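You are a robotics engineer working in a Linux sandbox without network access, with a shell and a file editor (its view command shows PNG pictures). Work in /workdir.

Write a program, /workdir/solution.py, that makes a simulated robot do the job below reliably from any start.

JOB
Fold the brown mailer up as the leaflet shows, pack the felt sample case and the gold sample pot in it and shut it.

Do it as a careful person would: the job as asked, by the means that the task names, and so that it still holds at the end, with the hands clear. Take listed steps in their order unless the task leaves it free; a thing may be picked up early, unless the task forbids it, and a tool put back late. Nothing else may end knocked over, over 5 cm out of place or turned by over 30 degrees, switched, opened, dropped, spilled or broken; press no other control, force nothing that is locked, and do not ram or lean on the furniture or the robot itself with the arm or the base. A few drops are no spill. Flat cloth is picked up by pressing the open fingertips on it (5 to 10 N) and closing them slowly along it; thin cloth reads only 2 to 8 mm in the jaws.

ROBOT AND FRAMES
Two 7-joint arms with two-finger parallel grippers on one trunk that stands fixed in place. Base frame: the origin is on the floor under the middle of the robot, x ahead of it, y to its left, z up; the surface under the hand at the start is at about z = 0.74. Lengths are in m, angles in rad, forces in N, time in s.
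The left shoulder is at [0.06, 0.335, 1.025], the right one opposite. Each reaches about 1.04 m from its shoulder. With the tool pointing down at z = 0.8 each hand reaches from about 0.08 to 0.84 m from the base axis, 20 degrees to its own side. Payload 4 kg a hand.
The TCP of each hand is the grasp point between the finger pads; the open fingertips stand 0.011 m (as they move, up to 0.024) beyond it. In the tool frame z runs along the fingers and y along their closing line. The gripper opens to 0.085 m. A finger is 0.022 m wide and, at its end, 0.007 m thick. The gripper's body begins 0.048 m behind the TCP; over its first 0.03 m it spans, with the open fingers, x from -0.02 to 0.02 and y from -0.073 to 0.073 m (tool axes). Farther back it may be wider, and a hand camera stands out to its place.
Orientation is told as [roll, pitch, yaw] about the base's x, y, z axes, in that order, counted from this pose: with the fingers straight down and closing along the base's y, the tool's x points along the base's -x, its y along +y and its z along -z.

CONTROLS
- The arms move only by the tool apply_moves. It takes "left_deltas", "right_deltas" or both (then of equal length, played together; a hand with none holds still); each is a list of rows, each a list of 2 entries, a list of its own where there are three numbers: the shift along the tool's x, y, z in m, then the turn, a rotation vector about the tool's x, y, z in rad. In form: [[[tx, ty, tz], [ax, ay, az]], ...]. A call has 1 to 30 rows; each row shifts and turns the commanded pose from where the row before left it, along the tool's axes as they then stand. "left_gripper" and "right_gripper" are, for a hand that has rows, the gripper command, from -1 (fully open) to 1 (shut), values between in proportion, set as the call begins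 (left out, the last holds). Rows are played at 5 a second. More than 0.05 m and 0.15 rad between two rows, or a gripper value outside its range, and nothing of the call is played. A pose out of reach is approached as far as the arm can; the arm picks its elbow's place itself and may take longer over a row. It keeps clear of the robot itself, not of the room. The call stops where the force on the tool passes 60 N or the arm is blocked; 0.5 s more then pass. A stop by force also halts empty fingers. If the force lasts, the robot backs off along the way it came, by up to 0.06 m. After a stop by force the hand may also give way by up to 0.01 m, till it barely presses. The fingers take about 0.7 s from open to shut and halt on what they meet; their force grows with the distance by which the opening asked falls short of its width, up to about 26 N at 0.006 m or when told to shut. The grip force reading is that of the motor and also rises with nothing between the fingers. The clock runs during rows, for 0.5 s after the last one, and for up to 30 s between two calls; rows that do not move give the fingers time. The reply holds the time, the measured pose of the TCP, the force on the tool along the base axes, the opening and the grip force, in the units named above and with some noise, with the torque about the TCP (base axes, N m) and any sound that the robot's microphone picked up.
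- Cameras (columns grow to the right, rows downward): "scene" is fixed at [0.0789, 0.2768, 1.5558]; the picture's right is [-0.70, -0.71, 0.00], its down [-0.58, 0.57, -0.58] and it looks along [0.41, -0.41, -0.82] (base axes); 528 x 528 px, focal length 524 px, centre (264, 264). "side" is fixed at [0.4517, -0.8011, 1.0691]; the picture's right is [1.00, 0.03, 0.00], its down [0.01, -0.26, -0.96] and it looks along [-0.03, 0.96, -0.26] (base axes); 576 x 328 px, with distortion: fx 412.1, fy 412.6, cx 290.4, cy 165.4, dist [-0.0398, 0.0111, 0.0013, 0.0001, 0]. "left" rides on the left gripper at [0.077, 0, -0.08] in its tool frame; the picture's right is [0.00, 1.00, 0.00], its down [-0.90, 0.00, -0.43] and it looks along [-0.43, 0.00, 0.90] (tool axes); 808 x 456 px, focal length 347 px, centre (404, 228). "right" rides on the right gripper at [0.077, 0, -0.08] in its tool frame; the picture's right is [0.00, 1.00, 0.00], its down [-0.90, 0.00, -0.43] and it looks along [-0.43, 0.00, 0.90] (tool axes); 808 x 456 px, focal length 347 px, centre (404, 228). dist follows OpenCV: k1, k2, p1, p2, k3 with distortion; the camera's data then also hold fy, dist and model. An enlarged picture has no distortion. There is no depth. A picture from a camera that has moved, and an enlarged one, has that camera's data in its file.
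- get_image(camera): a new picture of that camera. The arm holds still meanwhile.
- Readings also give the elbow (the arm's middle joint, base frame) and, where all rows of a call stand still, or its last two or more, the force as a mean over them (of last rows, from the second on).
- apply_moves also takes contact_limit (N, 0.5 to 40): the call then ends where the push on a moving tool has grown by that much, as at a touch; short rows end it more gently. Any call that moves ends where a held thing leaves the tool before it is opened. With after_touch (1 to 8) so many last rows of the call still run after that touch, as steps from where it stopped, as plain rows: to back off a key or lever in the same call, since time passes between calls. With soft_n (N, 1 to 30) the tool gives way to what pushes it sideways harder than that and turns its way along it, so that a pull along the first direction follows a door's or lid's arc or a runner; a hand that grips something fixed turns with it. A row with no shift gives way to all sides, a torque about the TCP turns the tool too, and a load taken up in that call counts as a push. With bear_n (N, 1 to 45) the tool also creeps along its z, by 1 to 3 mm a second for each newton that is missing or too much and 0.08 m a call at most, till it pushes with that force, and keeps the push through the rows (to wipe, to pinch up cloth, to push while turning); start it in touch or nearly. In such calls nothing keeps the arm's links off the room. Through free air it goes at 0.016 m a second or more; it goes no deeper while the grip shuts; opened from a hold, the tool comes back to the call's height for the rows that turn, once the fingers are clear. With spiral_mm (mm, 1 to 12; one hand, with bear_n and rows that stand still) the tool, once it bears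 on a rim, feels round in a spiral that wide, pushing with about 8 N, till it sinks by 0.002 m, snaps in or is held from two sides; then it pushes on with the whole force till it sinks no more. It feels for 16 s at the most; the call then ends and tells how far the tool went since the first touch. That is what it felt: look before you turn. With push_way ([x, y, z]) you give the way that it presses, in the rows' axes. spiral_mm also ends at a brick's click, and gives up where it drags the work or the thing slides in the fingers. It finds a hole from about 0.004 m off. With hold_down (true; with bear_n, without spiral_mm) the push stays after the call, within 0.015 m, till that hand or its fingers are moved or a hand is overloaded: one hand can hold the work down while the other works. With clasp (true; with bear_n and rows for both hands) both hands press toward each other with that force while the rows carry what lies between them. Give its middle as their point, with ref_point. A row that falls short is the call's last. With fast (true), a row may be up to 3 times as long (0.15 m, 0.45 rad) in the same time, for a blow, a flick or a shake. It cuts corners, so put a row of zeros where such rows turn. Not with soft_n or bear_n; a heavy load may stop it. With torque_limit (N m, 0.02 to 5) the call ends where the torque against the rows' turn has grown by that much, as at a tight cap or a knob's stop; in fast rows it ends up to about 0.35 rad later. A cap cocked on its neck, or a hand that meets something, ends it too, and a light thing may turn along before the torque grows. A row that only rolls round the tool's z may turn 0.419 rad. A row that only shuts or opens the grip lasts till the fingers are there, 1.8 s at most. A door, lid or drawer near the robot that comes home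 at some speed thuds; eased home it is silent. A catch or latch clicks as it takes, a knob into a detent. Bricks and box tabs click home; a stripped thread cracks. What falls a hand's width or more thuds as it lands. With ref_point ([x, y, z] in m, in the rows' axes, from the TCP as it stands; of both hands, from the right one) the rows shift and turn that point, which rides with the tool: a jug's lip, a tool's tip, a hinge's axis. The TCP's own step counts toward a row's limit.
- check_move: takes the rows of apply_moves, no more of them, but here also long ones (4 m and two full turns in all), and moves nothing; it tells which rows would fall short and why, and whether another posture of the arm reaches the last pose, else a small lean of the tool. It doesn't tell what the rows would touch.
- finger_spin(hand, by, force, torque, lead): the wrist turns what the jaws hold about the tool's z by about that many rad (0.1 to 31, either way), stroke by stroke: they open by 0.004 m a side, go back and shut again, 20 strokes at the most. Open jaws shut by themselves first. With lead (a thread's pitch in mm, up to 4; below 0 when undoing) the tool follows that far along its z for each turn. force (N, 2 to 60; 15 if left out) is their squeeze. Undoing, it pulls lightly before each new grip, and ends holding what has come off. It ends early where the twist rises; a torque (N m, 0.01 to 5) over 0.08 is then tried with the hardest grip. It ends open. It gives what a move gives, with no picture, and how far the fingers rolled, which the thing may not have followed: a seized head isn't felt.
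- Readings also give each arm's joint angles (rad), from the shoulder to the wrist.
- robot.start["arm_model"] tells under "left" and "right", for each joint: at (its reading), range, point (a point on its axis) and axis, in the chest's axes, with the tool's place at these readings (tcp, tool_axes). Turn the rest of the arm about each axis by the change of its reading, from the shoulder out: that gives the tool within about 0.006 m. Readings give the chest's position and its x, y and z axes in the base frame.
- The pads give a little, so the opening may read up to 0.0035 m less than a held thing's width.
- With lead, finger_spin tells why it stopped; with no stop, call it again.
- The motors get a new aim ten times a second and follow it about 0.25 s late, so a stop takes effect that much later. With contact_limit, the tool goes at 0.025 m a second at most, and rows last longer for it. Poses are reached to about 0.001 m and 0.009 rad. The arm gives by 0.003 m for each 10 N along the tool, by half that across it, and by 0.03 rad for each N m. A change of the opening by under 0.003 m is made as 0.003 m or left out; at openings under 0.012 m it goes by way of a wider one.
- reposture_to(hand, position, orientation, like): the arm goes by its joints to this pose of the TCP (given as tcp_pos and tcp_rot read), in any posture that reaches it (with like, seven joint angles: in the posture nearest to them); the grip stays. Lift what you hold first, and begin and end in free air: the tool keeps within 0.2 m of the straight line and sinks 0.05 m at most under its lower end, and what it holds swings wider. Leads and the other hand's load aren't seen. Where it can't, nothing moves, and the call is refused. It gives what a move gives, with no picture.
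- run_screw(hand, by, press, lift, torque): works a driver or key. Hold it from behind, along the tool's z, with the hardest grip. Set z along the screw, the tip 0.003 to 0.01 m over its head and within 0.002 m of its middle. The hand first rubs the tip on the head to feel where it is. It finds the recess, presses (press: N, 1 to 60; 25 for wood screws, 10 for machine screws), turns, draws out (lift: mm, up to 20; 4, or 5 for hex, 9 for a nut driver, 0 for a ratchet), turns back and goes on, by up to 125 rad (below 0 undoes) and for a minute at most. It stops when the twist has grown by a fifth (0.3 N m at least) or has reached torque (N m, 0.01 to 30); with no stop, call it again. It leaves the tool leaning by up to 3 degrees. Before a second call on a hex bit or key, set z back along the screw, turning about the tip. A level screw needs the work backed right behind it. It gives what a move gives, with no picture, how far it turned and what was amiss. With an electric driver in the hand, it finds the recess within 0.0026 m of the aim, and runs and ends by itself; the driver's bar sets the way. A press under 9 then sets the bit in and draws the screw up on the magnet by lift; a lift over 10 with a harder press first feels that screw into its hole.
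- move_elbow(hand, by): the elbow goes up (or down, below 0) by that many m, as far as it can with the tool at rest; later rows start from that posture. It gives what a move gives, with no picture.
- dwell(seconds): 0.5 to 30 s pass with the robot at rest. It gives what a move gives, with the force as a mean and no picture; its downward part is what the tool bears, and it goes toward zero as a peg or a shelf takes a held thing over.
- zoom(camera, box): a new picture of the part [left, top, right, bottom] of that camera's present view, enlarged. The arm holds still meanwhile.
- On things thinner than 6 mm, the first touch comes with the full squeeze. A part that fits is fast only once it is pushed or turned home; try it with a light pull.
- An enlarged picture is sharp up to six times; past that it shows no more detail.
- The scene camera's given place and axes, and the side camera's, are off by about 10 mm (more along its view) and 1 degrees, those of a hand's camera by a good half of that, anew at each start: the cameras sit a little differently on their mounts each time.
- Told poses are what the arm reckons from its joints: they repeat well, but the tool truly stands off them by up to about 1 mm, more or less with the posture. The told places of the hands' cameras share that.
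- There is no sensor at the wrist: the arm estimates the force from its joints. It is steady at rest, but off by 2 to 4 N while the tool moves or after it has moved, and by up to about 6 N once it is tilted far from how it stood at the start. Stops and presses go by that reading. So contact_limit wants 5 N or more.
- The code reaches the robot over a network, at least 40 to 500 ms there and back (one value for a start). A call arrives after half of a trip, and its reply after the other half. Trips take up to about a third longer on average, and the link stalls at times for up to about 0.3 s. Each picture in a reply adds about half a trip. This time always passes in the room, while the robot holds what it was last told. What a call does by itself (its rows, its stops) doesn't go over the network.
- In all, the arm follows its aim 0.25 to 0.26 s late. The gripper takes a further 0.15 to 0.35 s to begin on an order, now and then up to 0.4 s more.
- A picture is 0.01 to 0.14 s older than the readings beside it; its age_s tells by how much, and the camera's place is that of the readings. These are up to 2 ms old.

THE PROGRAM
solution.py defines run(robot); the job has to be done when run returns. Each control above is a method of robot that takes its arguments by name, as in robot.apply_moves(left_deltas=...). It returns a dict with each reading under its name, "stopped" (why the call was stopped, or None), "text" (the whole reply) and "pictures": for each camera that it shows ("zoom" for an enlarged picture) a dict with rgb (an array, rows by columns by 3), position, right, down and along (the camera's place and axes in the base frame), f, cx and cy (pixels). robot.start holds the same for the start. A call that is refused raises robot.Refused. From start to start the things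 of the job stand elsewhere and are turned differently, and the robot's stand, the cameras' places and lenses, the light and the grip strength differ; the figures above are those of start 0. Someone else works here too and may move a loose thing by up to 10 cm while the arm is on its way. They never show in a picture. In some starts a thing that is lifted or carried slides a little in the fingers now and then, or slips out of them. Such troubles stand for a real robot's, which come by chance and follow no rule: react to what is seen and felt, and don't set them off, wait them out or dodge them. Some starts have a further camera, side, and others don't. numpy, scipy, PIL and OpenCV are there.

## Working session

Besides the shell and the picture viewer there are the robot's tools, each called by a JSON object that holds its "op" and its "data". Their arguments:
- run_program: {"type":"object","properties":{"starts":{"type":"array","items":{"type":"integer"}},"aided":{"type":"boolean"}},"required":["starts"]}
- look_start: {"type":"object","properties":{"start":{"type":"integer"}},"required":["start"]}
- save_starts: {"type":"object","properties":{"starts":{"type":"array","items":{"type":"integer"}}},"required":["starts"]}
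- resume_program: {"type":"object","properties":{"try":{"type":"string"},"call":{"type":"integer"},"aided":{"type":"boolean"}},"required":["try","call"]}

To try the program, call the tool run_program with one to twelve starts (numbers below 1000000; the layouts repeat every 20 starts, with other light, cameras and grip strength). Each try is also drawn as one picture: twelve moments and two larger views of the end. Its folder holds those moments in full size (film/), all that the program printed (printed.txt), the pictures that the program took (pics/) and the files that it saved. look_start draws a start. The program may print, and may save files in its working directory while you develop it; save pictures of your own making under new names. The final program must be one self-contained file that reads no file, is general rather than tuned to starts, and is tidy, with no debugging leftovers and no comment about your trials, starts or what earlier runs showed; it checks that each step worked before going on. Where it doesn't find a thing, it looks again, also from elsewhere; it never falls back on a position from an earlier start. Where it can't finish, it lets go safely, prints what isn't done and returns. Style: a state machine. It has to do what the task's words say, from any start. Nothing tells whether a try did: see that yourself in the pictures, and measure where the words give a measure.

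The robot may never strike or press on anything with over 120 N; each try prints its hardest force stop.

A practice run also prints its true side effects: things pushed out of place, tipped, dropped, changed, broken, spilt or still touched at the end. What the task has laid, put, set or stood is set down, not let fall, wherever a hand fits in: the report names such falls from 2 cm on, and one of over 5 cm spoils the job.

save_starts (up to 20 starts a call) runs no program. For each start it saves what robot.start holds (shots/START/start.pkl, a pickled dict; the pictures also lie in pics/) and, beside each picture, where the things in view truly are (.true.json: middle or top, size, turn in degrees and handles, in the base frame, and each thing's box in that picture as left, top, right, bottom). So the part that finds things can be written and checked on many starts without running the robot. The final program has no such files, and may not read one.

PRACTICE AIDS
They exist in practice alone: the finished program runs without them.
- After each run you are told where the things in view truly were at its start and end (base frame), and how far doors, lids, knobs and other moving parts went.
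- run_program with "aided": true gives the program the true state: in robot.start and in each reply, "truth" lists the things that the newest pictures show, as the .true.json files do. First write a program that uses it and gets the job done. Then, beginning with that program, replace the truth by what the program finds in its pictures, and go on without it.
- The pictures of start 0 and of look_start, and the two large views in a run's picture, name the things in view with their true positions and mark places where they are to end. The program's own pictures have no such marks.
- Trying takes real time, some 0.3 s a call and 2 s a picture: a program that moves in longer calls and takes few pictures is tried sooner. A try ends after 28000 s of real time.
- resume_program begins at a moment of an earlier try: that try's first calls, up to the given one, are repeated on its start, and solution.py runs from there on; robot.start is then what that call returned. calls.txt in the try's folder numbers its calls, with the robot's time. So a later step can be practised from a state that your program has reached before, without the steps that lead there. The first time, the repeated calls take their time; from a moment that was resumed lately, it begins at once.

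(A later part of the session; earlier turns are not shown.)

{"op": "run_program", "data": {"starts": [409,414,402,407,413,416,400,403], "aided": true}}

```text
start 409: the program ran to its end; ended at 1082 s after 574 calls; force stops 2, the hardest at 60 N; side effects: none; picture: runs/051_start409/film.png
truly, at the start (base frame, m): brown mailer middle [0.5, 0.041, 0.741], turned -124.0 degrees; felt sample case middle [0.378, 0.26, 0.748], turned -16.0 degrees; brown mailer inside top [0.504, 0.039, 0.743], turned -124.0 degrees; gold sample pot middle [0.423, -0.209, 0.748], turned -97.0 degrees; brown mailer right back ear middle [0.507, -0.101, 0.741], turned to 0.0 degrees (shut 90.0, open 0.0); brown mailer right lid wing middle [0.586, -0.14, 0.741], turned to 0.0 degrees (shut 90.0, open 0.0); brown mailer right inner wall middle [0.396, -0.115, 0.741], turned to 0.0 degrees (shut 90.0, open 0.0); brown mailer right wall top middle [0.414, -0.088, 0.741], turned to 0.0 degrees (shut 90.0, open 0.0); brown mailer right outer wall middle [0.432, -0.061, 0.741], turned to -0.0 degrees (shut 90.0, open 0.0); brown mailer left front ear middle [0.493, 0.184, 0.741], turned to -0.0 degrees (shut 90.0, open 0.0); brown mailer lid middle [0.642, -0.053, 0.741], turned to -0.0 degrees (shut 90.0, open 0.0); brown mailer back wall middle [0.572, -0.006, 0.741], turned to -0.0 degrees (shut 90.0, open 0.0); brown mailer left inner wall middle [0.604, 0.198, 0.741], turned to 0.0 degrees (shut 90.0, open 0.0); brown mailer left wall top middle [0.586, 0.171, 0.741], turned to 0.0 degrees (shut 90.0, open 0.0); brown mailer tuck flap middle [0.71, -0.097, 0.741], turned to -0.0 degrees (shut 90.0, open 0.0); brown mailer left outer wall middle [0.568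, 0.144, 0.741], turned to -0.0 degrees (shut 90.0, open 0.0)
truly, at the end (base frame, m): brown mailer middle [0.452, -0.049, 0.741], turned -94.0 degrees; felt sample case middle [0.455, -0.02, 0.751], turned -164.0 degrees; brown mailer inside top [0.456, -0.05, 0.743], turned -94.0 degrees; gold sample pot middle [0.45, -0.087, 0.751], turned -64.0 degrees; brown mailer left wall top middle [0.459, 0.041, 0.801], turned to 88.3 degrees (shut 90.0, open 0.0); brown mailer right wall top middle [0.445, -0.139, 0.801], turned to 86.4 degrees (shut 90.0, open 0.0); brown mailer left outer wall middle [0.459, 0.044, 0.771], turned to 89.5 degrees (shut 90.0, open 0.0); brown mailer left lid wing middle [0.459, 0.031, 0.777], turned to 94.8 degrees (shut 90.0, open 0.0); brown mailer right outer wall middle [0.445, -0.143, 0.771], turned to 89.5 degrees (shut 90.0, open 0.0); brown mailer right lid wing middle [0.446, -0.13, 0.776], turned to 91.8 degrees (shut 90.0, open 0.0); brown mailer left inner wall middle [0.459, 0.037, 0.772], turned to 91.0 degrees (shut 90.0, open 0.0); brown mailer right inner wall middle [0.445, -0.135, 0.772], turned to 92.9 degrees (shut 90.0, open 0.0); brown mailer left back ear middle [0.49, 0.038, 0.769], turned to 89.5 degrees (shut 90.0, open 0.0); brown mailer right front ear middle [0.413, -0.137, 0.77], turned to 89.5 degrees (shut 90.0, open 0.0); brown mailer left front ear middle [0.427, 0.043, 0.77], turned to 89.5 degrees (shut 90.0, open 0.0); brown mailer right back ear middle [0.476, -0.142, 0.769], turned to 89.5 degrees (shut 90.0, open 0.0)
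truly, parts that move: brown mailer right back ear turns from 90 (shut) to 0 (open) degrees: 0 at the start, -78.8 to 133.1 on the way, 89.5 at the end; brown mailer right lid wing turns from 90 (shut) to 0 (open) degrees: 0 at the start, 0 to 172 on the way, 91.8 at the end; brown mailer right inner wall turns from 90 (shut) to 0 (open) degrees: 0 at the start, -13.1 to 110.7 on the way, 92.9 at the end; brown mailer right wall top turns from 90 (shut) to 0 (open) degrees: 0 at the start, -3.4 to 91.5 on the way, 86.4 at the end; brown mailer right outer wall turns from 90 (shut) to 0 (open) degrees: -0 at the start, -0 to 90.7 on the way, 89.5 at the end; brown mailer left front ear turns from 90 (shut) to 0 (open) degrees: -0 at the start, -78.8 to 146.3 on the way, 89.5 at the end; brown mailer lid turns from 90 (shut) to 0 (open) degrees: -0 at the start, -24.1 to 91.2 on the way, 91.2 at the end; brown mailer back wall turns from 90 (shut) to 0 (open) degrees: -0 at the start, -0 to 163.3 on the way, 91.2 at the end
Trouble at 'roll the right wall in': stopped in row 8 (left hand): the force on the tool passed its limit at 60 N (the readings are from after the stop); the commanded pose is now the measured one
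Trouble at 'roll the right wall in': stopped in row 8 (left hand): the force on the tool passed its limit at 60 N (the readings are from after the stop); the commanded pose is now the measured one
Done: the mailer is folded, packed and shut.

start 414: the program ran to its end; ended at 828 s after 524 calls; force stops 0; side effects: none; picture: runs/051_start414/film.png
truly, at the start (base frame, m): brown mailer middle [0.466, -0.018, 0.741], turned -97.0 degrees; felt sample case middle [0.491, 0.345, 0.748], turned 49.0 degrees; brown mailer inside top [0.47, -0.018, 0.743], turned -97.0 degrees; gold sample pot middle [0.426, -0.306, 0.748], turned 153.0 degrees; brown mailer left inner wall middle [0.488, 0.169, 0.741], turned to 0.0 degrees (shut 90.0, open 0.0); brown mailer left wall top middle [0.484, 0.137, 0.741], turned to 0.0 degrees (shut 90.0, open 0.0); brown mailer right inner wall middle [0.445, -0.205, 0.741], turned to 0.0 degrees (shut 90.0, open 0.0); brown mailer right wall top middle [0.448, -0.172, 0.741], turned to 0.0 degrees (shut 90.0, open 0.0); brown mailer left outer wall middle [0.481, 0.105, 0.741], turned to -0.0 degrees (shut 90.0, open 0.0); brown mailer right back ear middle [0.537, -0.141, 0.741], turned to 0.0 degrees (shut 90.0, open 0.0); brown mailer right outer wall middle [0.452, -0.14, 0.741], turned to -0.0 degrees (shut 90.0, open 0.0); brown mailer left back ear middle [0.564, 0.087, 0.741], turned to 0.0 degrees (shut 90.0, open 0.0); brown mailer left front ear middle [0.396, 0.106, 0.741], turned to -0.0 degrees (shut 90.0, open 0.0); brown mailer right lid wing middle [0.625, -0.14, 0.741], turned to 0.0 degrees (shut 90.0, open 0.0); brown mailer right front ear middle [0.369, -0.122, 0.741], turned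 to -0.0 degrees (shut 90.0, open 0.0); brown mailer left lid wing middle [0.649, 0.066, 0.741], turned to 0.0 degrees (shut 90.0, open 0.0)
truly, at the end (base frame, m): brown mailer middle [0.448, -0.056, 0.741], turned -90.0 degrees; felt sample case middle [0.449, -0.027, 0.751], turned 20.0 degrees; gold sample pot middle [0.449, -0.094, 0.751], turned -169.0 degrees; brown mailer left wall top middle [0.447, 0.034, 0.801], turned to 88.3 degrees (shut 90.0, open 0.0); brown mailer right wall top middle [0.448, -0.146, 0.801], turned to 84.5 degrees (shut 90.0, open 0.0); brown mailer left outer wall middle [0.447, 0.037, 0.771], turned to 89.5 degrees (shut 90.0, open 0.0); brown mailer left lid wing middle [0.448, 0.025, 0.777], turned to 92.7 degrees (shut 90.0, open 0.0); brown mailer right outer wall middle [0.448, -0.15, 0.771], turned to 89.6 degrees (shut 90.0, open 0.0); brown mailer right lid wing middle [0.448, -0.138, 0.776], turned to 90.5 degrees (shut 90.0, open 0.0); brown mailer left inner wall middle [0.447, 0.03, 0.772], turned to 91.0 degrees (shut 90.0, open 0.0); brown mailer right inner wall middle [0.448, -0.143, 0.772], turned to 94.8 degrees (shut 90.0, open 0.0); brown mailer left front ear middle [0.416, 0.034, 0.77], turned to 89.5 degrees (shut 90.0, open 0.0); brown mailer right front ear middle [0.416, -0.146, 0.77], turned to 89.5 degrees (shut 90.0, open 0.0); brown mailer right back ear middle [0.478, -0.146, 0.769], turned to 89.5 degrees (shut 90.0, open 0.0); brown mailer lid middle [0.448, -0.056, 0.798], turned to 91.2 degrees (shut 90.0, open 0.0); brown mailer back wall middle [0.503, -0.056, 0.771], turned to 91.2 degrees (shut 90.0, open 0.0)
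truly, parts that move: brown mailer left inner wall turns from 90 (shut) to 0 (open) degrees: 0 at the start, -12.2 to 110 on the way, 91 at the end; brown mailer left wall top turns from 90 (shut) to 0 (open) degrees: 0 at the start, -3.7 to 97.9 on the way, 88.3 at the end; brown mailer right inner wall turns from 90 (shut) to 0 (open) degrees: 0 at the start, -13.5 to 116.1 on the way, 94.8 at the end; brown mailer right wall top turns from 90 (shut) to 0 (open) degrees: 0 at the start, -3.5 to 94.9 on the way, 84.5 at the end; brown mailer left outer wall turns from 90 (shut) to 0 (open) degrees: -0 at the start, -0.1 to 90.4 on the way, 89.5 at the end; brown mailer right back ear turns from 90 (shut) to 0 (open) degrees: 0 at the start, -75.3 to 130.5 on the way, 89.5 at the end; brown mailer right outer wall turns from 90 (shut) to 0 (open) degrees: -0 at the start, -0.1 to 90.4 on the way, 89.6 at the end; brown mailer left back ear turns from 90 (shut) to 0 (open) degrees: 0 at the start, -75.3 to 134 on the way, 89.5 at the end
Trouble at 'fold the left ears in': it found no way there; nothing moved
Done: the mailer is folded, packed and shut.

start 402: the program ran to its end; ended at 795 s after 458 calls; force stops 0; side effects: assay case was dropped, not set down; felt sample case was let fall 24 cm into its place; picture: runs/051_start402/film.png
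truly, at the start (base frame, m): brown mailer middle [0.383, 0.05, 0.741], turned -116.0 degrees; felt sample case middle [0.542, 0.289, 0.748], turned 125.0 degrees; brown mailer inside top [0.387, 0.049, 0.743], turned -116.0 degrees; gold sample pot middle [0.633, -0.181, 0.748], turned 118.0 degrees; brown mailer right lid wing middle [0.493, -0.117, 0.741], turned to 0.0 degrees (shut 90.0, open 0.0); brown mailer right back ear middle [0.41, -0.09, 0.741], turned to 0.0 degrees (shut 90.0, open 0.0); brown mailer left inner wall middle [0.465, 0.22, 0.741], turned to 0.0 degrees (shut 90.0, open 0.0); brown mailer tuck flap middle [0.61, -0.058, 0.741], turned to -0.0 degrees (shut 90.0, open 0.0); brown mailer left wall top middle [0.451, 0.191, 0.741], turned to 0.0 degrees (shut 90.0, open 0.0); brown mailer lid middle [0.537, -0.023, 0.741], turned to -0.0 degrees (shut 90.0, open 0.0); brown mailer left outer wall middle [0.436, 0.161, 0.741], turned to -0.0 degrees (shut 90.0, open 0.0); brown mailer right inner wall middle [0.302, -0.119, 0.741], turned to 0.0 degrees (shut 90.0, open 0.0); brown mailer back wall middle [0.461, 0.013, 0.741], turned to -0.0 degrees (shut 90.0, open 0.0); brown mailer left front ear middle [0.356, 0.19, 0.741], turned to -0.0 degrees (shut 90.0, open 0.0); brown mailer right wall top middle [0.316, -0.09, 0.741], turned to 0.0 degrees (shut 90.0, open 0.0); brown mailer right outer wall middle [0.33, -0.061, 0.741], turned to -0.0 degrees (shut 90.0, open 0.0)
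truly, at the end (base frame, m): brown mailer middle [0.447, 0.131, 0.756], turned 74.0 degrees; felt sample case middle [0.437, 0.08, 0.748], turned -158.0 degrees; brown mailer inside top [0.443, 0.132, 0.757], turned 74.0 degrees; gold sample pot middle [0.414, -0.339, 0.748], turned 118.0 degrees; brown mailer tuck flap middle [0.381, 0.17, 0.944], turned to 3.7 degrees (shut 90.0, open 0.0); brown mailer lid middle [0.385, 0.16, 0.864], turned to -0.4 degrees (shut 90.0, open 0.0); brown mailer left lid wing middle [0.356, 0.062, 0.875], turned to -0.8 degrees (shut 90.0, open 0.0); brown mailer right lid wing middle [0.414, 0.259, 0.854], turned to 0.9 degrees (shut 90.0, open 0.0); brown mailer left wall top middle [0.419, 0.052, 0.823], turned to 92.5 degrees (shut 90.0, open 0.0); brown mailer right wall top middle [0.469, 0.224, 0.805], turned to 82.8 degrees (shut 90.0, open 0.0); brown mailer back wall middle [0.391, 0.15, 0.78], turned to 89.1 degrees (shut 90.0, open 0.0); brown mailer left back ear middle [0.389, 0.057, 0.79], turned to 89.5 degrees (shut 90.0, open 0.0); brown mailer left inner wall middle [0.421, 0.052, 0.794], turned to 86.8 degrees (shut 90.0, open 0.0); brown mailer left outer wall middle [0.419, 0.045, 0.795], turned to 89.5 degrees (shut 90.0, open 0.0); brown mailer front wall middle [0.5, 0.119, 0.789], turned to 89.5 degrees (shut 90.0, open 0.0); brown mailer left front ear middle [0.451, 0.039, 0.795], turned to 89.5 degrees (shut 90.0, open 0.0)
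truly, parts that move: brown mailer right lid wing turns from 90 (shut) to 0 (open) degrees: 0 at the start, 0 to 1.4 on the way, 0.9 at the end; brown mailer right back ear turns from 90 (shut) to 0 (open) degrees: 0 at the start, -75.1 to 129.8 on the way, 89.5 at the end; brown mailer left inner wall turns from 90 (shut) to 0 (open) degrees: 0 at the start, -12.5 to 108.8 on the way, 86.8 at the end; brown mailer tuck flap turns from 90 (shut) to 0 (open) degrees: -0 at the start, -28.1 to 77.2 on the way, 3.7 at the end; brown mailer left wall top turns from 90 (shut) to 0 (open) degrees: 0 at the start, -3.5 to 98 on the way, 92.5 at the end; brown mailer lid turns from 90 (shut) to 0 (open) degrees: -0 at the start, -1.4 to 8 on the way, -0.4 at the end; brown mailer left outer wall turns from 90 (shut) to 0 (open) degrees: -0 at the start, -0.1 to 90.5 on the way, 89.5 at the end; brown mailer right inner wall turns from 90 (shut) to 0 (open) degrees: 0 at the start, -13.3 to 114.2 on the way, 96.4 at the end
Trouble at 'pack the felt sample case': the felt sample case is not in the fingers
Trouble at 'pack the felt sample case': the fingers meet something beside the felt sample case
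Trouble at 'pack the felt sample case': the felt sample case is not in the fingers
Trouble at 'pack the felt sample case': the mailer is not in sight
Not done: pack the felt sample case, pack the gold sample pot, stand the lid up, fold the wings in, bend the tuck flap, shut the lid.

start 407: the program ran to its end; ended at 816 s after 539 calls; force stops 0; side effects: none; picture: runs/051_start407/film.png
truly, at the start (base frame, m): brown mailer middle [0.355, -0.041, 0.741], turned -76.0 degrees; felt sample case middle [0.427, 0.255, 0.748], turned 10.0 degrees; brown mailer inside top [0.359, -0.04, 0.743], turned -76.0 degrees; gold sample pot middle [0.643, -0.227, 0.748], turned -121.0 degrees; brown mailer right inner wall middle [0.399, -0.224, 0.741], turned to 0.0 degrees (shut 90.0, open 0.0); brown mailer right back ear middle [0.464, -0.133, 0.741], turned to 0.0 degrees (shut 90.0, open 0.0); brown mailer right wall top middle [0.392, -0.193, 0.741], turned to 0.0 degrees (shut 90.0, open 0.0); brown mailer right outer wall middle [0.384, -0.161, 0.741], turned to -0.0 degrees (shut 90.0, open 0.0); brown mailer right lid wing middle [0.546, -0.102, 0.741], turned to 0.0 degrees (shut 90.0, open 0.0); brown mailer left back ear middle [0.41, 0.09, 0.741], turned to 0.0 degrees (shut 90.0, open 0.0); brown mailer left inner wall middle [0.311, 0.142, 0.741], turned to 0.0 degrees (shut 90.0, open 0.0); brown mailer left lid wing middle [0.497, 0.1, 0.741], turned to 0.0 degrees (shut 90.0, open 0.0); brown mailer left wall top middle [0.318, 0.11, 0.741], turned to 0.0 degrees (shut 90.0, open 0.0); brown mailer left outer wall middle [0.326, 0.078, 0.741], turned to -0.0 degrees (shut 90.0, open 0.0); brown mailer right front ear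 middle [0.3, -0.173, 0.741], turned to -0.0 degrees (shut 90.0, open 0.0); brown mailer back wall middle [0.439, -0.021, 0.741], turned to -0.0 degrees (shut 90.0, open 0.0)
truly, at the end (base frame, m): brown mailer middle [0.457, -0.052, 0.741], turned -89.0 degrees; felt sample case middle [0.459, -0.023, 0.751], turned 20.0 degrees; brown mailer inside top [0.461, -0.052, 0.743], turned -89.0 degrees; gold sample pot middle [0.458, -0.091, 0.751], turned -128.0 degrees; brown mailer right wall top middle [0.458, -0.142, 0.801], turned to 76.2 degrees (shut 90.0, open 0.0); brown mailer left wall top middle [0.456, 0.038, 0.801], turned to 88.8 degrees (shut 90.0, open 0.0); brown mailer right lid wing middle [0.458, -0.134, 0.776], turned to 89.9 degrees (shut 90.0, open 0.0); brown mailer right outer wall middle [0.458, -0.146, 0.771], turned to 89.7 degrees (shut 90.0, open 0.0); brown mailer left outer wall middle [0.456, 0.041, 0.771], turned to 89.5 degrees (shut 90.0, open 0.0); brown mailer right inner wall middle [0.458, -0.139, 0.773], turned to 102.9 degrees (shut 90.0, open 0.0); brown mailer left lid wing middle [0.457, 0.029, 0.777], turned to 92.8 degrees (shut 90.0, open 0.0); brown mailer left inner wall middle [0.456, 0.034, 0.772], turned to 90.5 degrees (shut 90.0, open 0.0); brown mailer right front ear middle [0.426, -0.143, 0.77], turned to 89.5 degrees (shut 90.0, open 0.0); brown mailer right back ear middle [0.489, -0.142, 0.769], turned to 89.5 degrees (shut 90.0, open 0.0); brown mailer left back ear middle [0.487, 0.038, 0.769], turned to 89.5 degrees (shut 90.0, open 0.0); brown mailer left front ear middle [0.424, 0.037, 0.77], turned to 89.5 degrees (shut 90.0, open 0.0)
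truly, parts that move: brown mailer right inner wall turns from 90 (shut) to 0 (open) degrees: 0 at the start, -14 to 119.5 on the way, 102.9 at the end; brown mailer right back ear turns from 90 (shut) to 0 (open) degrees: 0 at the start, -67.2 to 130.1 on the way, 89.5 at the end; brown mailer right wall top turns from 90 (shut) to 0 (open) degrees: 0 at the start, -3.3 to 81.3 on the way, 76.2 at the end; brown mailer right outer wall turns from 90 (shut) to 0 (open) degrees: -0 at the start, -0.1 to 91 on the way, 89.7 at the end; brown mailer right lid wing turns from 90 (shut) to 0 (open) degrees: 0 at the start, 0 to 172 on the way, 89.9 at the end; brown mailer left back ear turns from 90 (shut) to 0 (open) degrees: 0 at the start, -67.2 to 133.4 on the way, 89.5 at the end; brown mailer left inner wall turns from 90 (shut) to 0 (open) degrees: 0 at the start, -12.9 to 108.7 on the way, 90.5 at the end; brown mailer left lid wing turns from 90 (shut) to 0 (open) degrees: 0 at the start, -1.5 to 172 on the way, 92.8 at the end
Trouble at 'square the blank': the right hand does not reach
Done: the mailer is folded, packed and shut.

start 413: the program ran to its end; ended at 513 s after 341 calls; force stops 0; side effects: none; picture: runs/051_start413/film.png
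truly, at the start (base frame, m): brown mailer middle [0.432, 0.033, 0.741], turned -78.0 degrees; felt sample case middle [0.355, 0.298, 0.748], turned -63.0 degrees; brown mailer inside top [0.436, 0.034, 0.743], turned -78.0 degrees; gold sample pot middle [0.47, -0.259, 0.748], turned -22.0 degrees; brown mailer right inner wall middle [0.47, -0.151, 0.741], turned to 0.0 degrees (shut 90.0, open 0.0); brown mailer right wall top middle [0.463, -0.119, 0.741], turned to 0.0 degrees (shut 90.0, open 0.0); brown mailer right outer wall middle [0.457, -0.087, 0.741], turned to -0.0 degrees (shut 90.0, open 0.0); brown mailer right back ear middle [0.538, -0.062, 0.741], turned to 0.0 degrees (shut 90.0, open 0.0); brown mailer left wall top middle [0.4, 0.186, 0.741], turned to 0.0 degrees (shut 90.0, open 0.0); brown mailer right lid wing middle [0.621, -0.033, 0.741], turned to 0.0 degrees (shut 90.0, open 0.0); brown mailer left outer wall middle [0.407, 0.154, 0.741], turned to -0.0 degrees (shut 90.0, open 0.0); brown mailer left inner wall middle [0.393, 0.218, 0.741], turned to 0.0 degrees (shut 90.0, open 0.0); brown mailer right front ear middle [0.372, -0.096, 0.741], turned to -0.0 degrees (shut 90.0, open 0.0); brown mailer left back ear middle [0.491, 0.163, 0.741], turned to 0.0 degrees (shut 90.0, open 0.0); brown mailer left front ear middle [0.325, 0.129, 0.741], turned to -0.0 degrees (shut 90.0, open 0.0); brown mailer back wall middle [0.516, 0.051, 0.741], turned to -0.0 degrees (shut 90.0, open 0.0)
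truly, at the end (base frame, m): brown mailer middle [0.448, -0.053, 0.741], turned -90.0 degrees; felt sample case middle [0.355, 0.298, 0.748], turned -63.0 degrees; brown mailer inside top [0.452, -0.053, 0.743], turned -90.0 degrees; gold sample pot middle [0.401, -0.325, 0.748], turned -22.0 degrees; brown mailer left lid wing middle [0.545, 0.05, 0.849], turned to 0.1 degrees (shut 90.0, open 0.0); brown mailer right inner wall middle [0.448, -0.162, 0.809], turned to 62.7 degrees (shut 90.0, open 0.0); brown mailer right wall top middle [0.448, -0.186, 0.79], turned to 34.1 degrees (shut 90.0, open 0.0); brown mailer right lid wing middle [0.545, -0.157, 0.849], turned to 1.0 degrees (shut 90.0, open 0.0); brown mailer tuck flap middle [0.573, -0.053, 0.924], turned to 3.9 degrees (shut 90.0, open 0.0); brown mailer left front ear middle [0.371, 0.056, 0.767], turned to -37.4 degrees (shut 90.0, open 0.0); brown mailer right front ear middle [0.411, -0.148, 0.773], turned to 78.8 degrees (shut 90.0, open 0.0); brown mailer lid middle [0.545, -0.053, 0.848], turned to 0.0 degrees (shut 90.0, open 0.0); brown mailer right outer wall middle [0.448, -0.166, 0.764], turned to 49.4 degrees (shut 90.0, open 0.0); brown mailer right back ear middle [0.493, -0.152, 0.776], turned to 69.8 degrees (shut 90.0, open 0.0); brown mailer left wall top middle [0.447, 0.102, 0.742], turned to -0.2 degrees (shut 90.0, open 0.0); brown mailer left outer wall middle [0.447, 0.07, 0.742], turned to 0.5 degrees (shut 90.0, open 0.0)
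truly, parts that move: brown mailer right inner wall turns from 90 (shut) to 0 (open) degrees: 0 at the start, -28.4 to 110.1 on the way, 62.7 at the end; brown mailer right wall top turns from 90 (shut) to 0 (open) degrees: 0 at the start, -3.4 to 71.8 on the way, 34.1 at the end; brown mailer right outer wall turns from 90 (shut) to 0 (open) degrees: -0 at the start, -0.1 to 91.8 on the way, 49.4 at the end; brown mailer right back ear turns from 90 (shut) to 0 (open) degrees: 0 at the start, -34.9 to 126.2 on the way, 69.8 at the end; brown mailer left wall top turns from 90 (shut) to 0 (open) degrees: 0 at the start, -0.5 to 0.6 on the way, -0.2 at the end; brown mailer right lid wing turns from 90 (shut) to 0 (open) degrees: 0 at the start, 0 to 1.2 on the way, 1 at the end; brown mailer left outer wall turns from 90 (shut) to 0 (open) degrees: -0 at the start, -1.1 to 4.3 on the way, 0.5 at the end; brown mailer left inner wall turns from 90 (shut) to 0 (open) degrees: 0 at the start, 0 to 0.7 on the way, 0.1 at the end
Trouble at 'roll the right wall in': the tabs did not click
Trouble at 'roll the right wall in': the tabs did not click
Trouble at 'roll the right wall in': the tabs did not click
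Trouble at 'roll the right wall in': the tabs did not click
Not done: roll the right wall in, fold the left ears in, roll the left wall in, pack the felt sample case, pack the gold sample pot, stand the lid up, fold the wings in, bend the tuck flap, shut the lid.

start 416: the program ran to its end; ended at 752 s after 510 calls; force stops 0; side effects: none; picture: runs/051_start416/film.png
truly, at the start (base frame, m): brown mailer middle [0.357, -0.049, 0.741], turned -80.0 degrees; felt sample case middle [0.481, 0.205, 0.748], turned -21.0 degrees; brown mailer inside top [0.361, -0.048, 0.743], turned -80.0 degrees; gold sample pot middle [0.504, -0.346, 0.748], turned 149.0 degrees; brown mailer right inner wall middle [0.388, -0.234, 0.741], turned to 0.0 degrees (shut 90.0, open 0.0); brown mailer right wall top middle [0.383, -0.203, 0.741], turned to 0.0 degrees (shut 90.0, open 0.0); brown mailer left back ear middle [0.421, 0.078, 0.741], turned to 0.0 degrees (shut 90.0, open 0.0); brown mailer left lid wing middle [0.508, 0.082, 0.741], turned to 0.0 degrees (shut 90.0, open 0.0); brown mailer right back ear middle [0.459, -0.148, 0.741], turned to 0.0 degrees (shut 90.0, open 0.0); brown mailer right outer wall middle [0.377, -0.17, 0.741], turned to -0.0 degrees (shut 90.0, open 0.0); brown mailer left inner wall middle [0.326, 0.137, 0.741], turned to 0.0 degrees (shut 90.0, open 0.0); brown mailer left wall top middle [0.331, 0.105, 0.741], turned to 0.0 degrees (shut 90.0, open 0.0); brown mailer left outer wall middle [0.336, 0.072, 0.741], turned to -0.0 degrees (shut 90.0, open 0.0); brown mailer right lid wing middle [0.543, -0.123, 0.741], turned to 0.0 degrees (shut 90.0, open 0.0); brown mailer right front ear middle [0.292,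 -0.176, 0.741], turned to -0.0 degrees (shut 90.0, open 0.0); brown mailer back wall middle [0.442, -0.035, 0.741], turned to -0.0 degrees (shut 90.0, open 0.0)
truly, at the end (base frame, m): brown mailer middle [0.449, -0.053, 0.741], turned -87.0 degrees; felt sample case middle [0.449, -0.024, 0.751], turned -157.0 degrees; gold sample pot middle [0.455, -0.093, 0.751], turned -169.0 degrees; brown mailer right wall top middle [0.454, -0.143, 0.801], turned to 80.8 degrees (shut 90.0, open 0.0); brown mailer left wall top middle [0.444, 0.037, 0.801], turned to 88.3 degrees (shut 90.0, open 0.0); brown mailer right outer wall middle [0.454, -0.146, 0.771], turned to 89.6 degrees (shut 90.0, open 0.0); brown mailer right lid wing middle [0.454, -0.134, 0.776], turned to 90.4 degrees (shut 90.0, open 0.0); brown mailer left outer wall middle [0.444, 0.041, 0.771], turned to 89.5 degrees (shut 90.0, open 0.0); brown mailer left lid wing middle [0.445, 0.028, 0.777], turned to 92.6 degrees (shut 90.0, open 0.0); brown mailer right inner wall middle [0.454, -0.139, 0.773], turned to 98.4 degrees (shut 90.0, open 0.0); brown mailer left inner wall middle [0.444, 0.034, 0.772], turned to 91.0 degrees (shut 90.0, open 0.0); brown mailer right front ear middle [0.422, -0.144, 0.77], turned to 89.5 degrees (shut 90.0, open 0.0); brown mailer right back ear middle [0.485, -0.141, 0.769], turned to 89.5 degrees (shut 90.0, open 0.0); brown mailer left front ear middle [0.412, 0.036, 0.77], turned to 89.5 degrees (shut 90.0, open 0.0); brown mailer lid middle [0.449, -0.053, 0.798], turned to 91.3 degrees (shut 90.0, open 0.0); brown mailer back wall middle [0.505, -0.05, 0.771], turned to 91.1 degrees (shut 90.0, open 0.0)
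truly, parts that move: brown mailer right inner wall turns from 90 (shut) to 0 (open) degrees: 0 at the start, -14.6 to 117.2 on the way, 98.4 at the end; brown mailer right wall top turns from 90 (shut) to 0 (open) degrees: 0 at the start, -3.5 to 85.6 on the way, 80.8 at the end; brown mailer left back ear turns from 90 (shut) to 0 (open) degrees: 0 at the start, -71.6 to 133.3 on the way, 89.5 at the end; brown mailer left lid wing turns from 90 (shut) to 0 (open) degrees: 0 at the start, -1.4 to 172 on the way, 92.6 at the end; brown mailer right back ear turns from 90 (shut) to 0 (open) degrees: 0 at the start, -71.6 to 130.2 on the way, 89.5 at the end; brown mailer right outer wall turns from 90 (shut) to 0 (open) degrees: -0 at the start, -0.1 to 90.5 on the way, 89.6 at the end; brown mailer left inner wall turns from 90 (shut) to 0 (open) degrees: 0 at the start, -13.2 to 108.5 on the way, 91 at the end; brown mailer left wall top turns from 90 (shut) to 0 (open) degrees: 0 at the start, -3.6 to 97.9 on the way, 88.3 at the end
Done: the mailer is folded, packed and shut.

start 400: the program ran to its end; ended at 863 s after 549 calls; force stops 0; side effects: none; picture: runs/051_start400/film.png
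truly, at the start (base frame, m): brown mailer middle [0.378, -0.091, 0.741], turned -81.0 degrees; felt sample case middle [0.473, 0.232, 0.748], turned 121.0 degrees; brown mailer inside top [0.382, -0.091, 0.743], turned -81.0 degrees; gold sample pot middle [0.528, -0.282, 0.748], turned -175.0 degrees; brown mailer right inner wall middle [0.409, -0.277, 0.741], turned to 0.0 degrees (shut 90.0, open 0.0); brown mailer right wall top middle [0.403, -0.245, 0.741], turned to 0.0 degrees (shut 90.0, open 0.0); brown mailer right back ear middle [0.48, -0.191, 0.741], turned to 0.0 degrees (shut 90.0, open 0.0); brown mailer right outer wall middle [0.398, -0.213, 0.741], turned to -0.0 degrees (shut 90.0, open 0.0); brown mailer right lid wing middle [0.564, -0.166, 0.741], turned to 0.0 degrees (shut 90.0, open 0.0); brown mailer left lid wing middle [0.53, 0.039, 0.741], turned to 0.0 degrees (shut 90.0, open 0.0); brown mailer left back ear middle [0.443, 0.036, 0.741], turned to 0.0 degrees (shut 90.0, open 0.0); brown mailer left inner wall middle [0.347, 0.094, 0.741], turned to 0.0 degrees (shut 90.0, open 0.0); brown mailer left wall top middle [0.352, 0.062, 0.741], turned to 0.0 degrees (shut 90.0, open 0.0); brown mailer right front ear middle [0.313, -0.218, 0.741], turned to -0.0 degrees (shut 90.0, open 0.0); brown mailer left outer wall middle [0.358, 0.03, 0.741], turned to -0.0 degrees (shut 90.0, open 0.0); brown mailer lid middle [0.546, -0.064, 0.741], turned to -0.0 degrees (shut 90.0, open 0.0)
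truly, at the end (base frame, m): brown mailer middle [0.462, -0.052, 0.741], turned -88.0 degrees; felt sample case middle [0.464, -0.022, 0.751], turned 21.0 degrees; brown mailer inside top [0.466, -0.052, 0.743], turned -88.0 degrees; gold sample pot middle [0.466, -0.09, 0.751], turned -135.0 degrees; brown mailer left wall top middle [0.459, 0.038, 0.801], turned to 88.7 degrees (shut 90.0, open 0.0); brown mailer right wall top middle [0.465, -0.142, 0.801], turned to 85.1 degrees (shut 90.0, open 0.0); brown mailer left outer wall middle [0.459, 0.041, 0.771], turned to 89.5 degrees (shut 90.0, open 0.0); brown mailer left lid wing middle [0.459, 0.029, 0.777], turned to 92.1 degrees (shut 90.0, open 0.0); brown mailer right outer wall middle [0.465, -0.146, 0.771], turned to 89.5 degrees (shut 90.0, open 0.0); brown mailer right lid wing middle [0.465, -0.134, 0.776], turned to 90.4 degrees (shut 90.0, open 0.0); brown mailer left inner wall middle [0.459, 0.034, 0.772], turned to 90.6 degrees (shut 90.0, open 0.0); brown mailer right inner wall middle [0.465, -0.139, 0.772], turned to 94.2 degrees (shut 90.0, open 0.0); brown mailer left front ear middle [0.427, 0.037, 0.77], turned to 89.5 degrees (shut 90.0, open 0.0); brown mailer right front ear middle [0.433, -0.143, 0.77], turned to 89.5 degrees (shut 90.0, open 0.0); brown mailer right back ear middle [0.496, -0.141, 0.769], turned to 89.5 degrees (shut 90.0, open 0.0); brown mailer lid middle [0.462, -0.052, 0.798], turned to 91.2 degrees (shut 90.0, open 0.0)
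truly, parts that move: brown mailer right inner wall turns from 90 (shut) to 0 (open) degrees: 0 at the start, -13.5 to 116.9 on the way, 94.2 at the end; brown mailer right wall top turns from 90 (shut) to 0 (open) degrees: 0 at the start, -3.5 to 94.1 on the way, 85.1 at the end; brown mailer right back ear turns from 90 (shut) to 0 (open) degrees: 0 at the start, -68.2 to 129.5 on the way, 89.5 at the end; brown mailer right outer wall turns from 90 (shut) to 0 (open) degrees: -0 at the start, -0.1 to 90.4 on the way, 89.5 at the end; brown mailer right lid wing turns from 90 (shut) to 0 (open) degrees: 0 at the start, 0 to 172 on the way, 90.4 at the end; brown mailer left lid wing turns from 90 (shut) to 0 (open) degrees: 0 at the start, -1.3 to 172 on the way, 92.1 at the end; brown mailer left back ear turns from 90 (shut) to 0 (open) degrees: 0 at the start, -68.2 to 135 on the way, 89.5 at the end; brown mailer left inner wall turns from 90 (shut) to 0 (open) degrees: 0 at the start, -12.9 to 107.8 on the way, 90.6 at the end
Done: the mailer is folded, packed and shut.

start 403: the program ran to its end; ended at 851 s after 582 calls; force stops 0; side effects: none; picture: runs/051_start403/film.png
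truly, at the start (base frame, m): brown mailer middle [0.463, 0.006, 0.741], turned -63.0 degrees; felt sample case middle [0.538, 0.293, 0.748], turned -128.0 degrees; brown mailer inside top [0.466, 0.008, 0.743], turned -63.0 degrees; gold sample pot middle [0.429, -0.277, 0.748], turned 36.0 degrees; brown mailer left back ear middle [0.487, 0.147, 0.741], turned to 0.0 degrees (shut 90.0, open 0.0); brown mailer left lid wing middle [0.57, 0.176, 0.741], turned to 0.0 degrees (shut 90.0, open 0.0); brown mailer left inner wall middle [0.379, 0.175, 0.741], turned to 0.0 degrees (shut 90.0, open 0.0); brown mailer left wall top middle [0.393, 0.146, 0.741], turned to 0.0 degrees (shut 90.0, open 0.0); brown mailer left outer wall middle [0.408, 0.117, 0.741], turned to -0.0 degrees (shut 90.0, open 0.0); brown mailer right front ear middle [0.438, -0.134, 0.741], turned to -0.0 degrees (shut 90.0, open 0.0); brown mailer back wall middle [0.54, 0.045, 0.741], turned to -0.0 degrees (shut 90.0, open 0.0); brown mailer lid middle [0.615, 0.083, 0.741], turned to -0.0 degrees (shut 90.0, open 0.0); brown mailer right outer wall middle [0.518, -0.104, 0.741], turned to -0.0 degrees (shut 90.0, open 0.0); brown mailer left front ear middle [0.336, 0.071, 0.741], turned to -0.0 degrees (shut 90.0, open 0.0); brown mailer right wall top middle [0.532, -0.133, 0.741], turned to 0.0 degrees (shut 90.0, open 0.0); brown mailer right inner wall middle [0.547, -0.162, 0.741], turned to 0.0 degrees (shut 90.0, open 0.0)
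truly, at the end (base frame, m): brown mailer middle [0.451, -0.073, 0.742], turned -84.0 degrees; felt sample case middle [0.538, 0.293, 0.748], turned -128.0 degrees; brown mailer inside top [0.455, -0.072, 0.743], turned -84.0 degrees; gold sample pot middle [0.395, -0.32, 0.748], turned 36.0 degrees; brown mailer tuck flap middle [0.511, -0.067, 0.936], turned to 3.8 degrees (shut 90.0, open 0.0); brown mailer right lid wing middle [0.52, -0.17, 0.856], turned to 0.8 degrees (shut 90.0, open 0.0); brown mailer left lid wing middle [0.5, 0.036, 0.856], turned to -1.1 degrees (shut 90.0, open 0.0); brown mailer right wall top middle [0.459, -0.162, 0.8], turned to 94.9 degrees (shut 90.0, open 0.0); brown mailer lid middle [0.51, -0.067, 0.855], turned to -0.2 degrees (shut 90.0, open 0.0); brown mailer left wall top middle [0.442, 0.017, 0.801], turned to 79.7 degrees (shut 90.0, open 0.0); brown mailer right front ear middle [0.427, -0.166, 0.77], turned to 89.5 degrees (shut 90.0, open 0.0); brown mailer right outer wall middle [0.46, -0.166, 0.771], turned to 89.6 degrees (shut 90.0, open 0.0); brown mailer right inner wall middle [0.459, -0.159, 0.771], turned to 85.4 degrees (shut 90.0, open 0.0); brown mailer right back ear middle [0.492, -0.159, 0.77], turned to 89.5 degrees (shut 90.0, open 0.0); brown mailer left outer wall middle [0.442, 0.02, 0.771], turned to 89.6 degrees (shut 90.0, open 0.0); brown mailer left front ear middle [0.41, 0.014, 0.77], turned to 89.5 degrees (shut 90.0, open 0.0)
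truly, parts that move: brown mailer left back ear turns from 90 (shut) to 0 (open) degrees: 0 at the start, -61.5 to 126.3 on the way, 89.5 at the end; brown mailer left lid wing turns from 90 (shut) to 0 (open) degrees: 0 at the start, -1.4 to 1.5 on the way, -1.1 at the end; brown mailer left inner wall turns from 90 (shut) to 0 (open) degrees: 0 at the start, -15.3 to 108.6 on the way, 99.5 at the end; brown mailer left wall top turns from 90 (shut) to 0 (open) degrees: 0 at the start, -0.8 to 98 on the way, 79.7 at the end; brown mailer left outer wall turns from 90 (shut) to 0 (open) degrees: -0 at the start, -1.5 to 90.4 on the way, 89.6 at the end; brown mailer right front ear turns from 90 (shut) to 0 (open) degrees: -0 at the start, -76.5 to 137.2 on the way, 89.5 at the end; brown mailer back wall turns from 90 (shut) to 0 (open) degrees: -0 at the start, -0 to 159.6 on the way, 88.5 at the end; brown mailer lid turns from 90 (shut) to 0 (open) degrees: -0 at the start, -1.3 to 6.9 on the way, -0.2 at the end
Trouble at 'roll the left wall in': the tabs did not click
Trouble at 'roll the left wall in': the tabs did not click
Trouble at 'roll the left wall in': the tabs did not click
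Trouble at 'roll the left wall in': the tabs did not click
Not done: roll the left wall in, pack the felt sample case, pack the gold sample pot, stand the lid up, fold the wings in, bend the tuck flap, shut the lid.
```

```bash
cd /workdir; /tmp/sm runs/051_start* 2>&1 | cut -c1-260
```

```text
== runs/051_start400
 >8:rtop91 rin88 >10:ltop92 >14:rwing90 lwing92 >15:lid-7 tuck44 >bent:lid50 tuck119 >16:rtop85 ltop89 #549 t861 Emax 374
== runs/051_start402
 >8:rtop84 rin95 >10:ltop91
  TROUBLE the felt sample case is not in the fingers
  trouble    #371 t603 [447 -55] -89.0 0 tuck4 rtop83 rin96 ltop91 lin88 L[0,1,0]w0 R[-1,0,1]w0 E272 q6 [0.4 0.4]
  TROUBLE the fingers meet something beside the felt sample case
  trouble    #396 t637 [443 -45] -85.0 0 rtop83 ltop95 lin85 L[1,1,0]w76 R[-1,3,2]w0 E312 q6 [0.3 0.4]
  TROUBLE the felt sample case is not in the fingers
  trouble    #421 t678 [453 -32] -77.0 2 rtop83 ltop95 lin86 L[1,0,0]w51 R[-2,0,0]w0 E308 q6 [0.3 0.4]
  see #436 False 2 [ 204.  -143.8 -192.2] n0 einf b1.000 d50.0 1.3s
  # 442 heard: thud, thud
  see #444 False 2 [ -90.5  -44.6 -116.7] n17 e1.4 b0.112 d3.2 1.8s ltop(0,92) lin(30,87)
  see #444 False 2 [ -87.7  -31.6 -119.1] n30 e1.9 b0.190 d1.1 5.8s front(80,90) back(63,89) lfe(-10,90) lbe(80,90) lout(60,90) ltop(0,92) lin(10,87)
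  see #448 False 2 [-127.4  -48.9 -193.5] n28 e1.9 b0.140 d1.0 5.2s lout(12,90) ltop(0,92) lin(31,87)
  see #448 False 2 [-131.2  -44.1 -195.4] n26 e2.2 b0.116 d0.8 12.0s front(30,90) back(81,89) lid(14,0) tuck(56,4) lfe(0,90) lout(11,90) ltop(0,92) lin(31,87)
  see #451 False 2 [-132.5  -53.  -195. ] n39 e2.2 b0.147 d0.9 4.6s ltop(0,92)
  see #451 False 2 [-136.6  -42.7 -197.2] n56 e1.9 b0.096 d0.6 19.2s front(18,90) lid(31,0) tuck(50,4) lfe(0,90) ltop(0,92)
  see #454 False 2 [ -64.4  -32.  -119.7] n76 e2.0 b0.275 d0.7 5.8s ltop(0,92)
  see #454 False 2 [ -70.7  -29.1 -119.3] n69 e1.8 b0.230 d0.8 22.5s front(80,90) back(68,89) tuck(-5,4) rbe(52,90) ltop(0,92)
  TROUBLE the mailer is not in sight
  trouble    #455 t765 [447 131] 74.0 7 tuck4 rtop83 rin96 ltop92 L[1,1,0]w85 R[0,4,1]w85 E367 q6 [0.3 0.4] Emax 367
== runs/051_start403
 >8:rtop91 rin88
  TROUBLE the tabs did not click
  trouble    #364 t539 [453 -48] -87.0 1 rtop95 rin85 ltop77 lin102 L[1,-1,-1]w30 R[-2,6,30]w0 E298 q6 [-0.5 -0.5]
  see #380 True 1 [-0.8  0.3  0.2] n225 e0.9 b0.001 d0.2 0.9s lfe(69,90) ltop(50,77) lin(66,102)
  see #385 True 1 [-0.3 -1.7  0.2] n116 e1.1 b0.000 d0.2 1.1s lfe(69,90) ltop(50,77) lin(66,102)
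  TROUBLE the tabs did not click
  trouble    #436 t646 [452 -53] -86.0 0 rtop95 rin85 ltop79 lin100 L[3,0,1]w30 R[-1,5,30]w0 E283 q6 [-0.5  0.4]
  see #449 True 1 [-0.5 -0.5  0.4] n242 e0.9 b0.001 d0.2 0.9s ltop(47,79) lin(60,100)
  see #454 True 1 [ 0.1 -1.8  0.3] n107 e1.3 b0.000 d0.2 0.8s ltop(47,79) lin(60,100)
  TROUBLE the tabs did not click
  trouble    #506 t738 [452 -59] -85.0 0 rtop95 rin85 ltop80 lin100 L[0,-1,0]w30 R[-2,3,30]w0 E280 q6 [-0.5  0.5]
  see #518 True 1 [-0.7  0.1  0.1] n226 e0.8 b0.000 d0.2 0.9s ltop(50,80) lin(66,100)
  see #523 True 1 [ 0.  -1.7  0.3] n114 e1.4 b0.000 d0.2 1.1s ltop(50,80) lin(66,100)
  TROUBLE the tabs did not click
  trouble    #574 t832 [451 -63] -84.0 0 rtop95 rin85 ltop80 lin100 L[2,-2,-2]w30 R[-2,3,31]w0 E274 q6 [-0.5  0.6] Emax 370
== runs/051_start407
  # 43 right hand out of reach, row 12 (row 12: joint 4 at its end ; short by 0.008 m and 0.052 rad)
  TROUBLE the right hand does not reach
  trouble    #45 t71 [355 -41] -76.0 0  L[1,-1,0]w85 R[-2,0,0]w76 E329 q6 [1.1 0.5]
 >8:rtop79 rin100 >10:ltop91 >14:rwing90 lwing93 >15:lid-8 tuck45 >bent:lid50 tuck114 >16:rtop76 ltop89 #539 t815 Emax 360
== runs/051_start409
  # 176 stopped in row 8 (left hand): the force on the tool passed its limit at 60 N
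  TROUBLE stopped in row 8 (left hand): the force on the tool passed its limit at 60 N
  trouble    #177 t323 [448 -51] -91.0 0 front82 back84 rfe70 rbe69 lfe-40 lbe-40 L[-2,0,2]w0 R[-1,-2,0]w85 E243 q6 [0.5 0.4]
  # 208 stopped in row 8 (left hand): the force on the tool passed its limit at 60 N
  TROUBLE stopped in row 8 (left hand): the force on the tool passed its limit at 60 N
  trouble    #209 t385 [450 -48] -92.0 0 front81 back85 rfe74 rbe73 lfe-40 lbe-40 L[-4,1,3]w0 R[0,0,0]w85 E252 q6 [0.5 0.4]
 >8:rtop89 rin90 >10:ltop91 >14:rwing92 lwing95 >15:lid-8 tuck45 >bent:lid50 tuck116
  see #566 True 1 [ 0.1 -0.5 -0.5] n508 e0.7 b0.000 d0.2 0.8s rwing(63,92)
  see #573 True 1 [ 0.2 -0.1 -0.4] n488 e0.8 b0.000 d0.2 0.8s rwing(63,92)
 >16:rtop86 ltop88 #574 t1079 Emax 371
== runs/051_start413
  TROUBLE the tabs did not click
  trouble    #204 t303 [447 -55] -90.0 0 front81 back71 rfe79 rbe71 rout49 rtop34 rin62 lfe-39 lbe-15 L[0,0,33]w0 R[0,1,0]w48 E239 q6 [ 0.5 -0.5]
  see #220 True 1 [-0.1 -0.2 -0. ] n329 e1.0 b0.004 d0.2 1.3s rout(71,49) rin(17,62)
  see #223 True 1 [-0.2  0.4 -0.1] n310 e0.8 b0.001 d0.1 1.0s rout(58,49) rtop(50,34) rin(30,62)
  see #228 True 1 [ 0.  -0.2  0. ] n209 e0.7 b0.000 d0.2 0.9s rtop(52,34) rin(33,62)
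  TROUBLE the tabs did not click
  trouble    #243 t362 [447 -55] -90.0 0 front81 back71 rfe79 rbe71 rout49 rtop34 rin64 lfe-39 lbe-14 L[-2,2,32]w0 R[1,1,-1]w48 E249 q6 [ 0.5 -0.1]
  TROUBLE the tabs did not click
  trouble    #298 t446 [448 -55] -90.0 0 front81 back69 rfe79 rbe70 rout49 rtop34 rin59 lfe-37 lbe-13 L[-2,0,32]w0 R[0,2,0]w48 E256 q6 [ 0.5 -0.4]
  see #312 True 1 [ 0.2 -0.9 -0. ] n314 e1.0 b0.002 d0.2 1.5s rout(88,49) rtop(57,34) rin(17,59)
  TROUBLE the tabs did not click
  trouble    #335 t505 [448 -55] -90.0 0 front81 back69 rfe79 rbe70 rout50 rtop34 rin63 lfe-37 lbe-13 L[-2,-1,30]w0 R[0,0,-2]w49 E233 q6 [ 0.4 -0.1] Emax 366
== runs/051_start414
 >8:rtop91 rin88
  TROUBLE it found no way there; nothing moved
  trouble    #239 t374 [452 -54] -90.0 0 tuck4 rtop91 rin88 lbe-34 L[0,-1,2]w0 R[-1,1,0]w30 E222 q6 [ 0.3 -0.3]
 >10:ltop91 >14:rwing91 lwing93 >15:lid-7 tuck44 >bent:lid50 tuck115 >16:rtop84 ltop88 #523 t826 Emax 367
== runs/051_start416
 >8:rtop83 rin96 >10:ltop91 >14:rwing90 lwing93 >15:lid-8 tuck44 >bent:lid51 tuck115 >16:rtop81 ltop88 #510 t751 Emax 370
```

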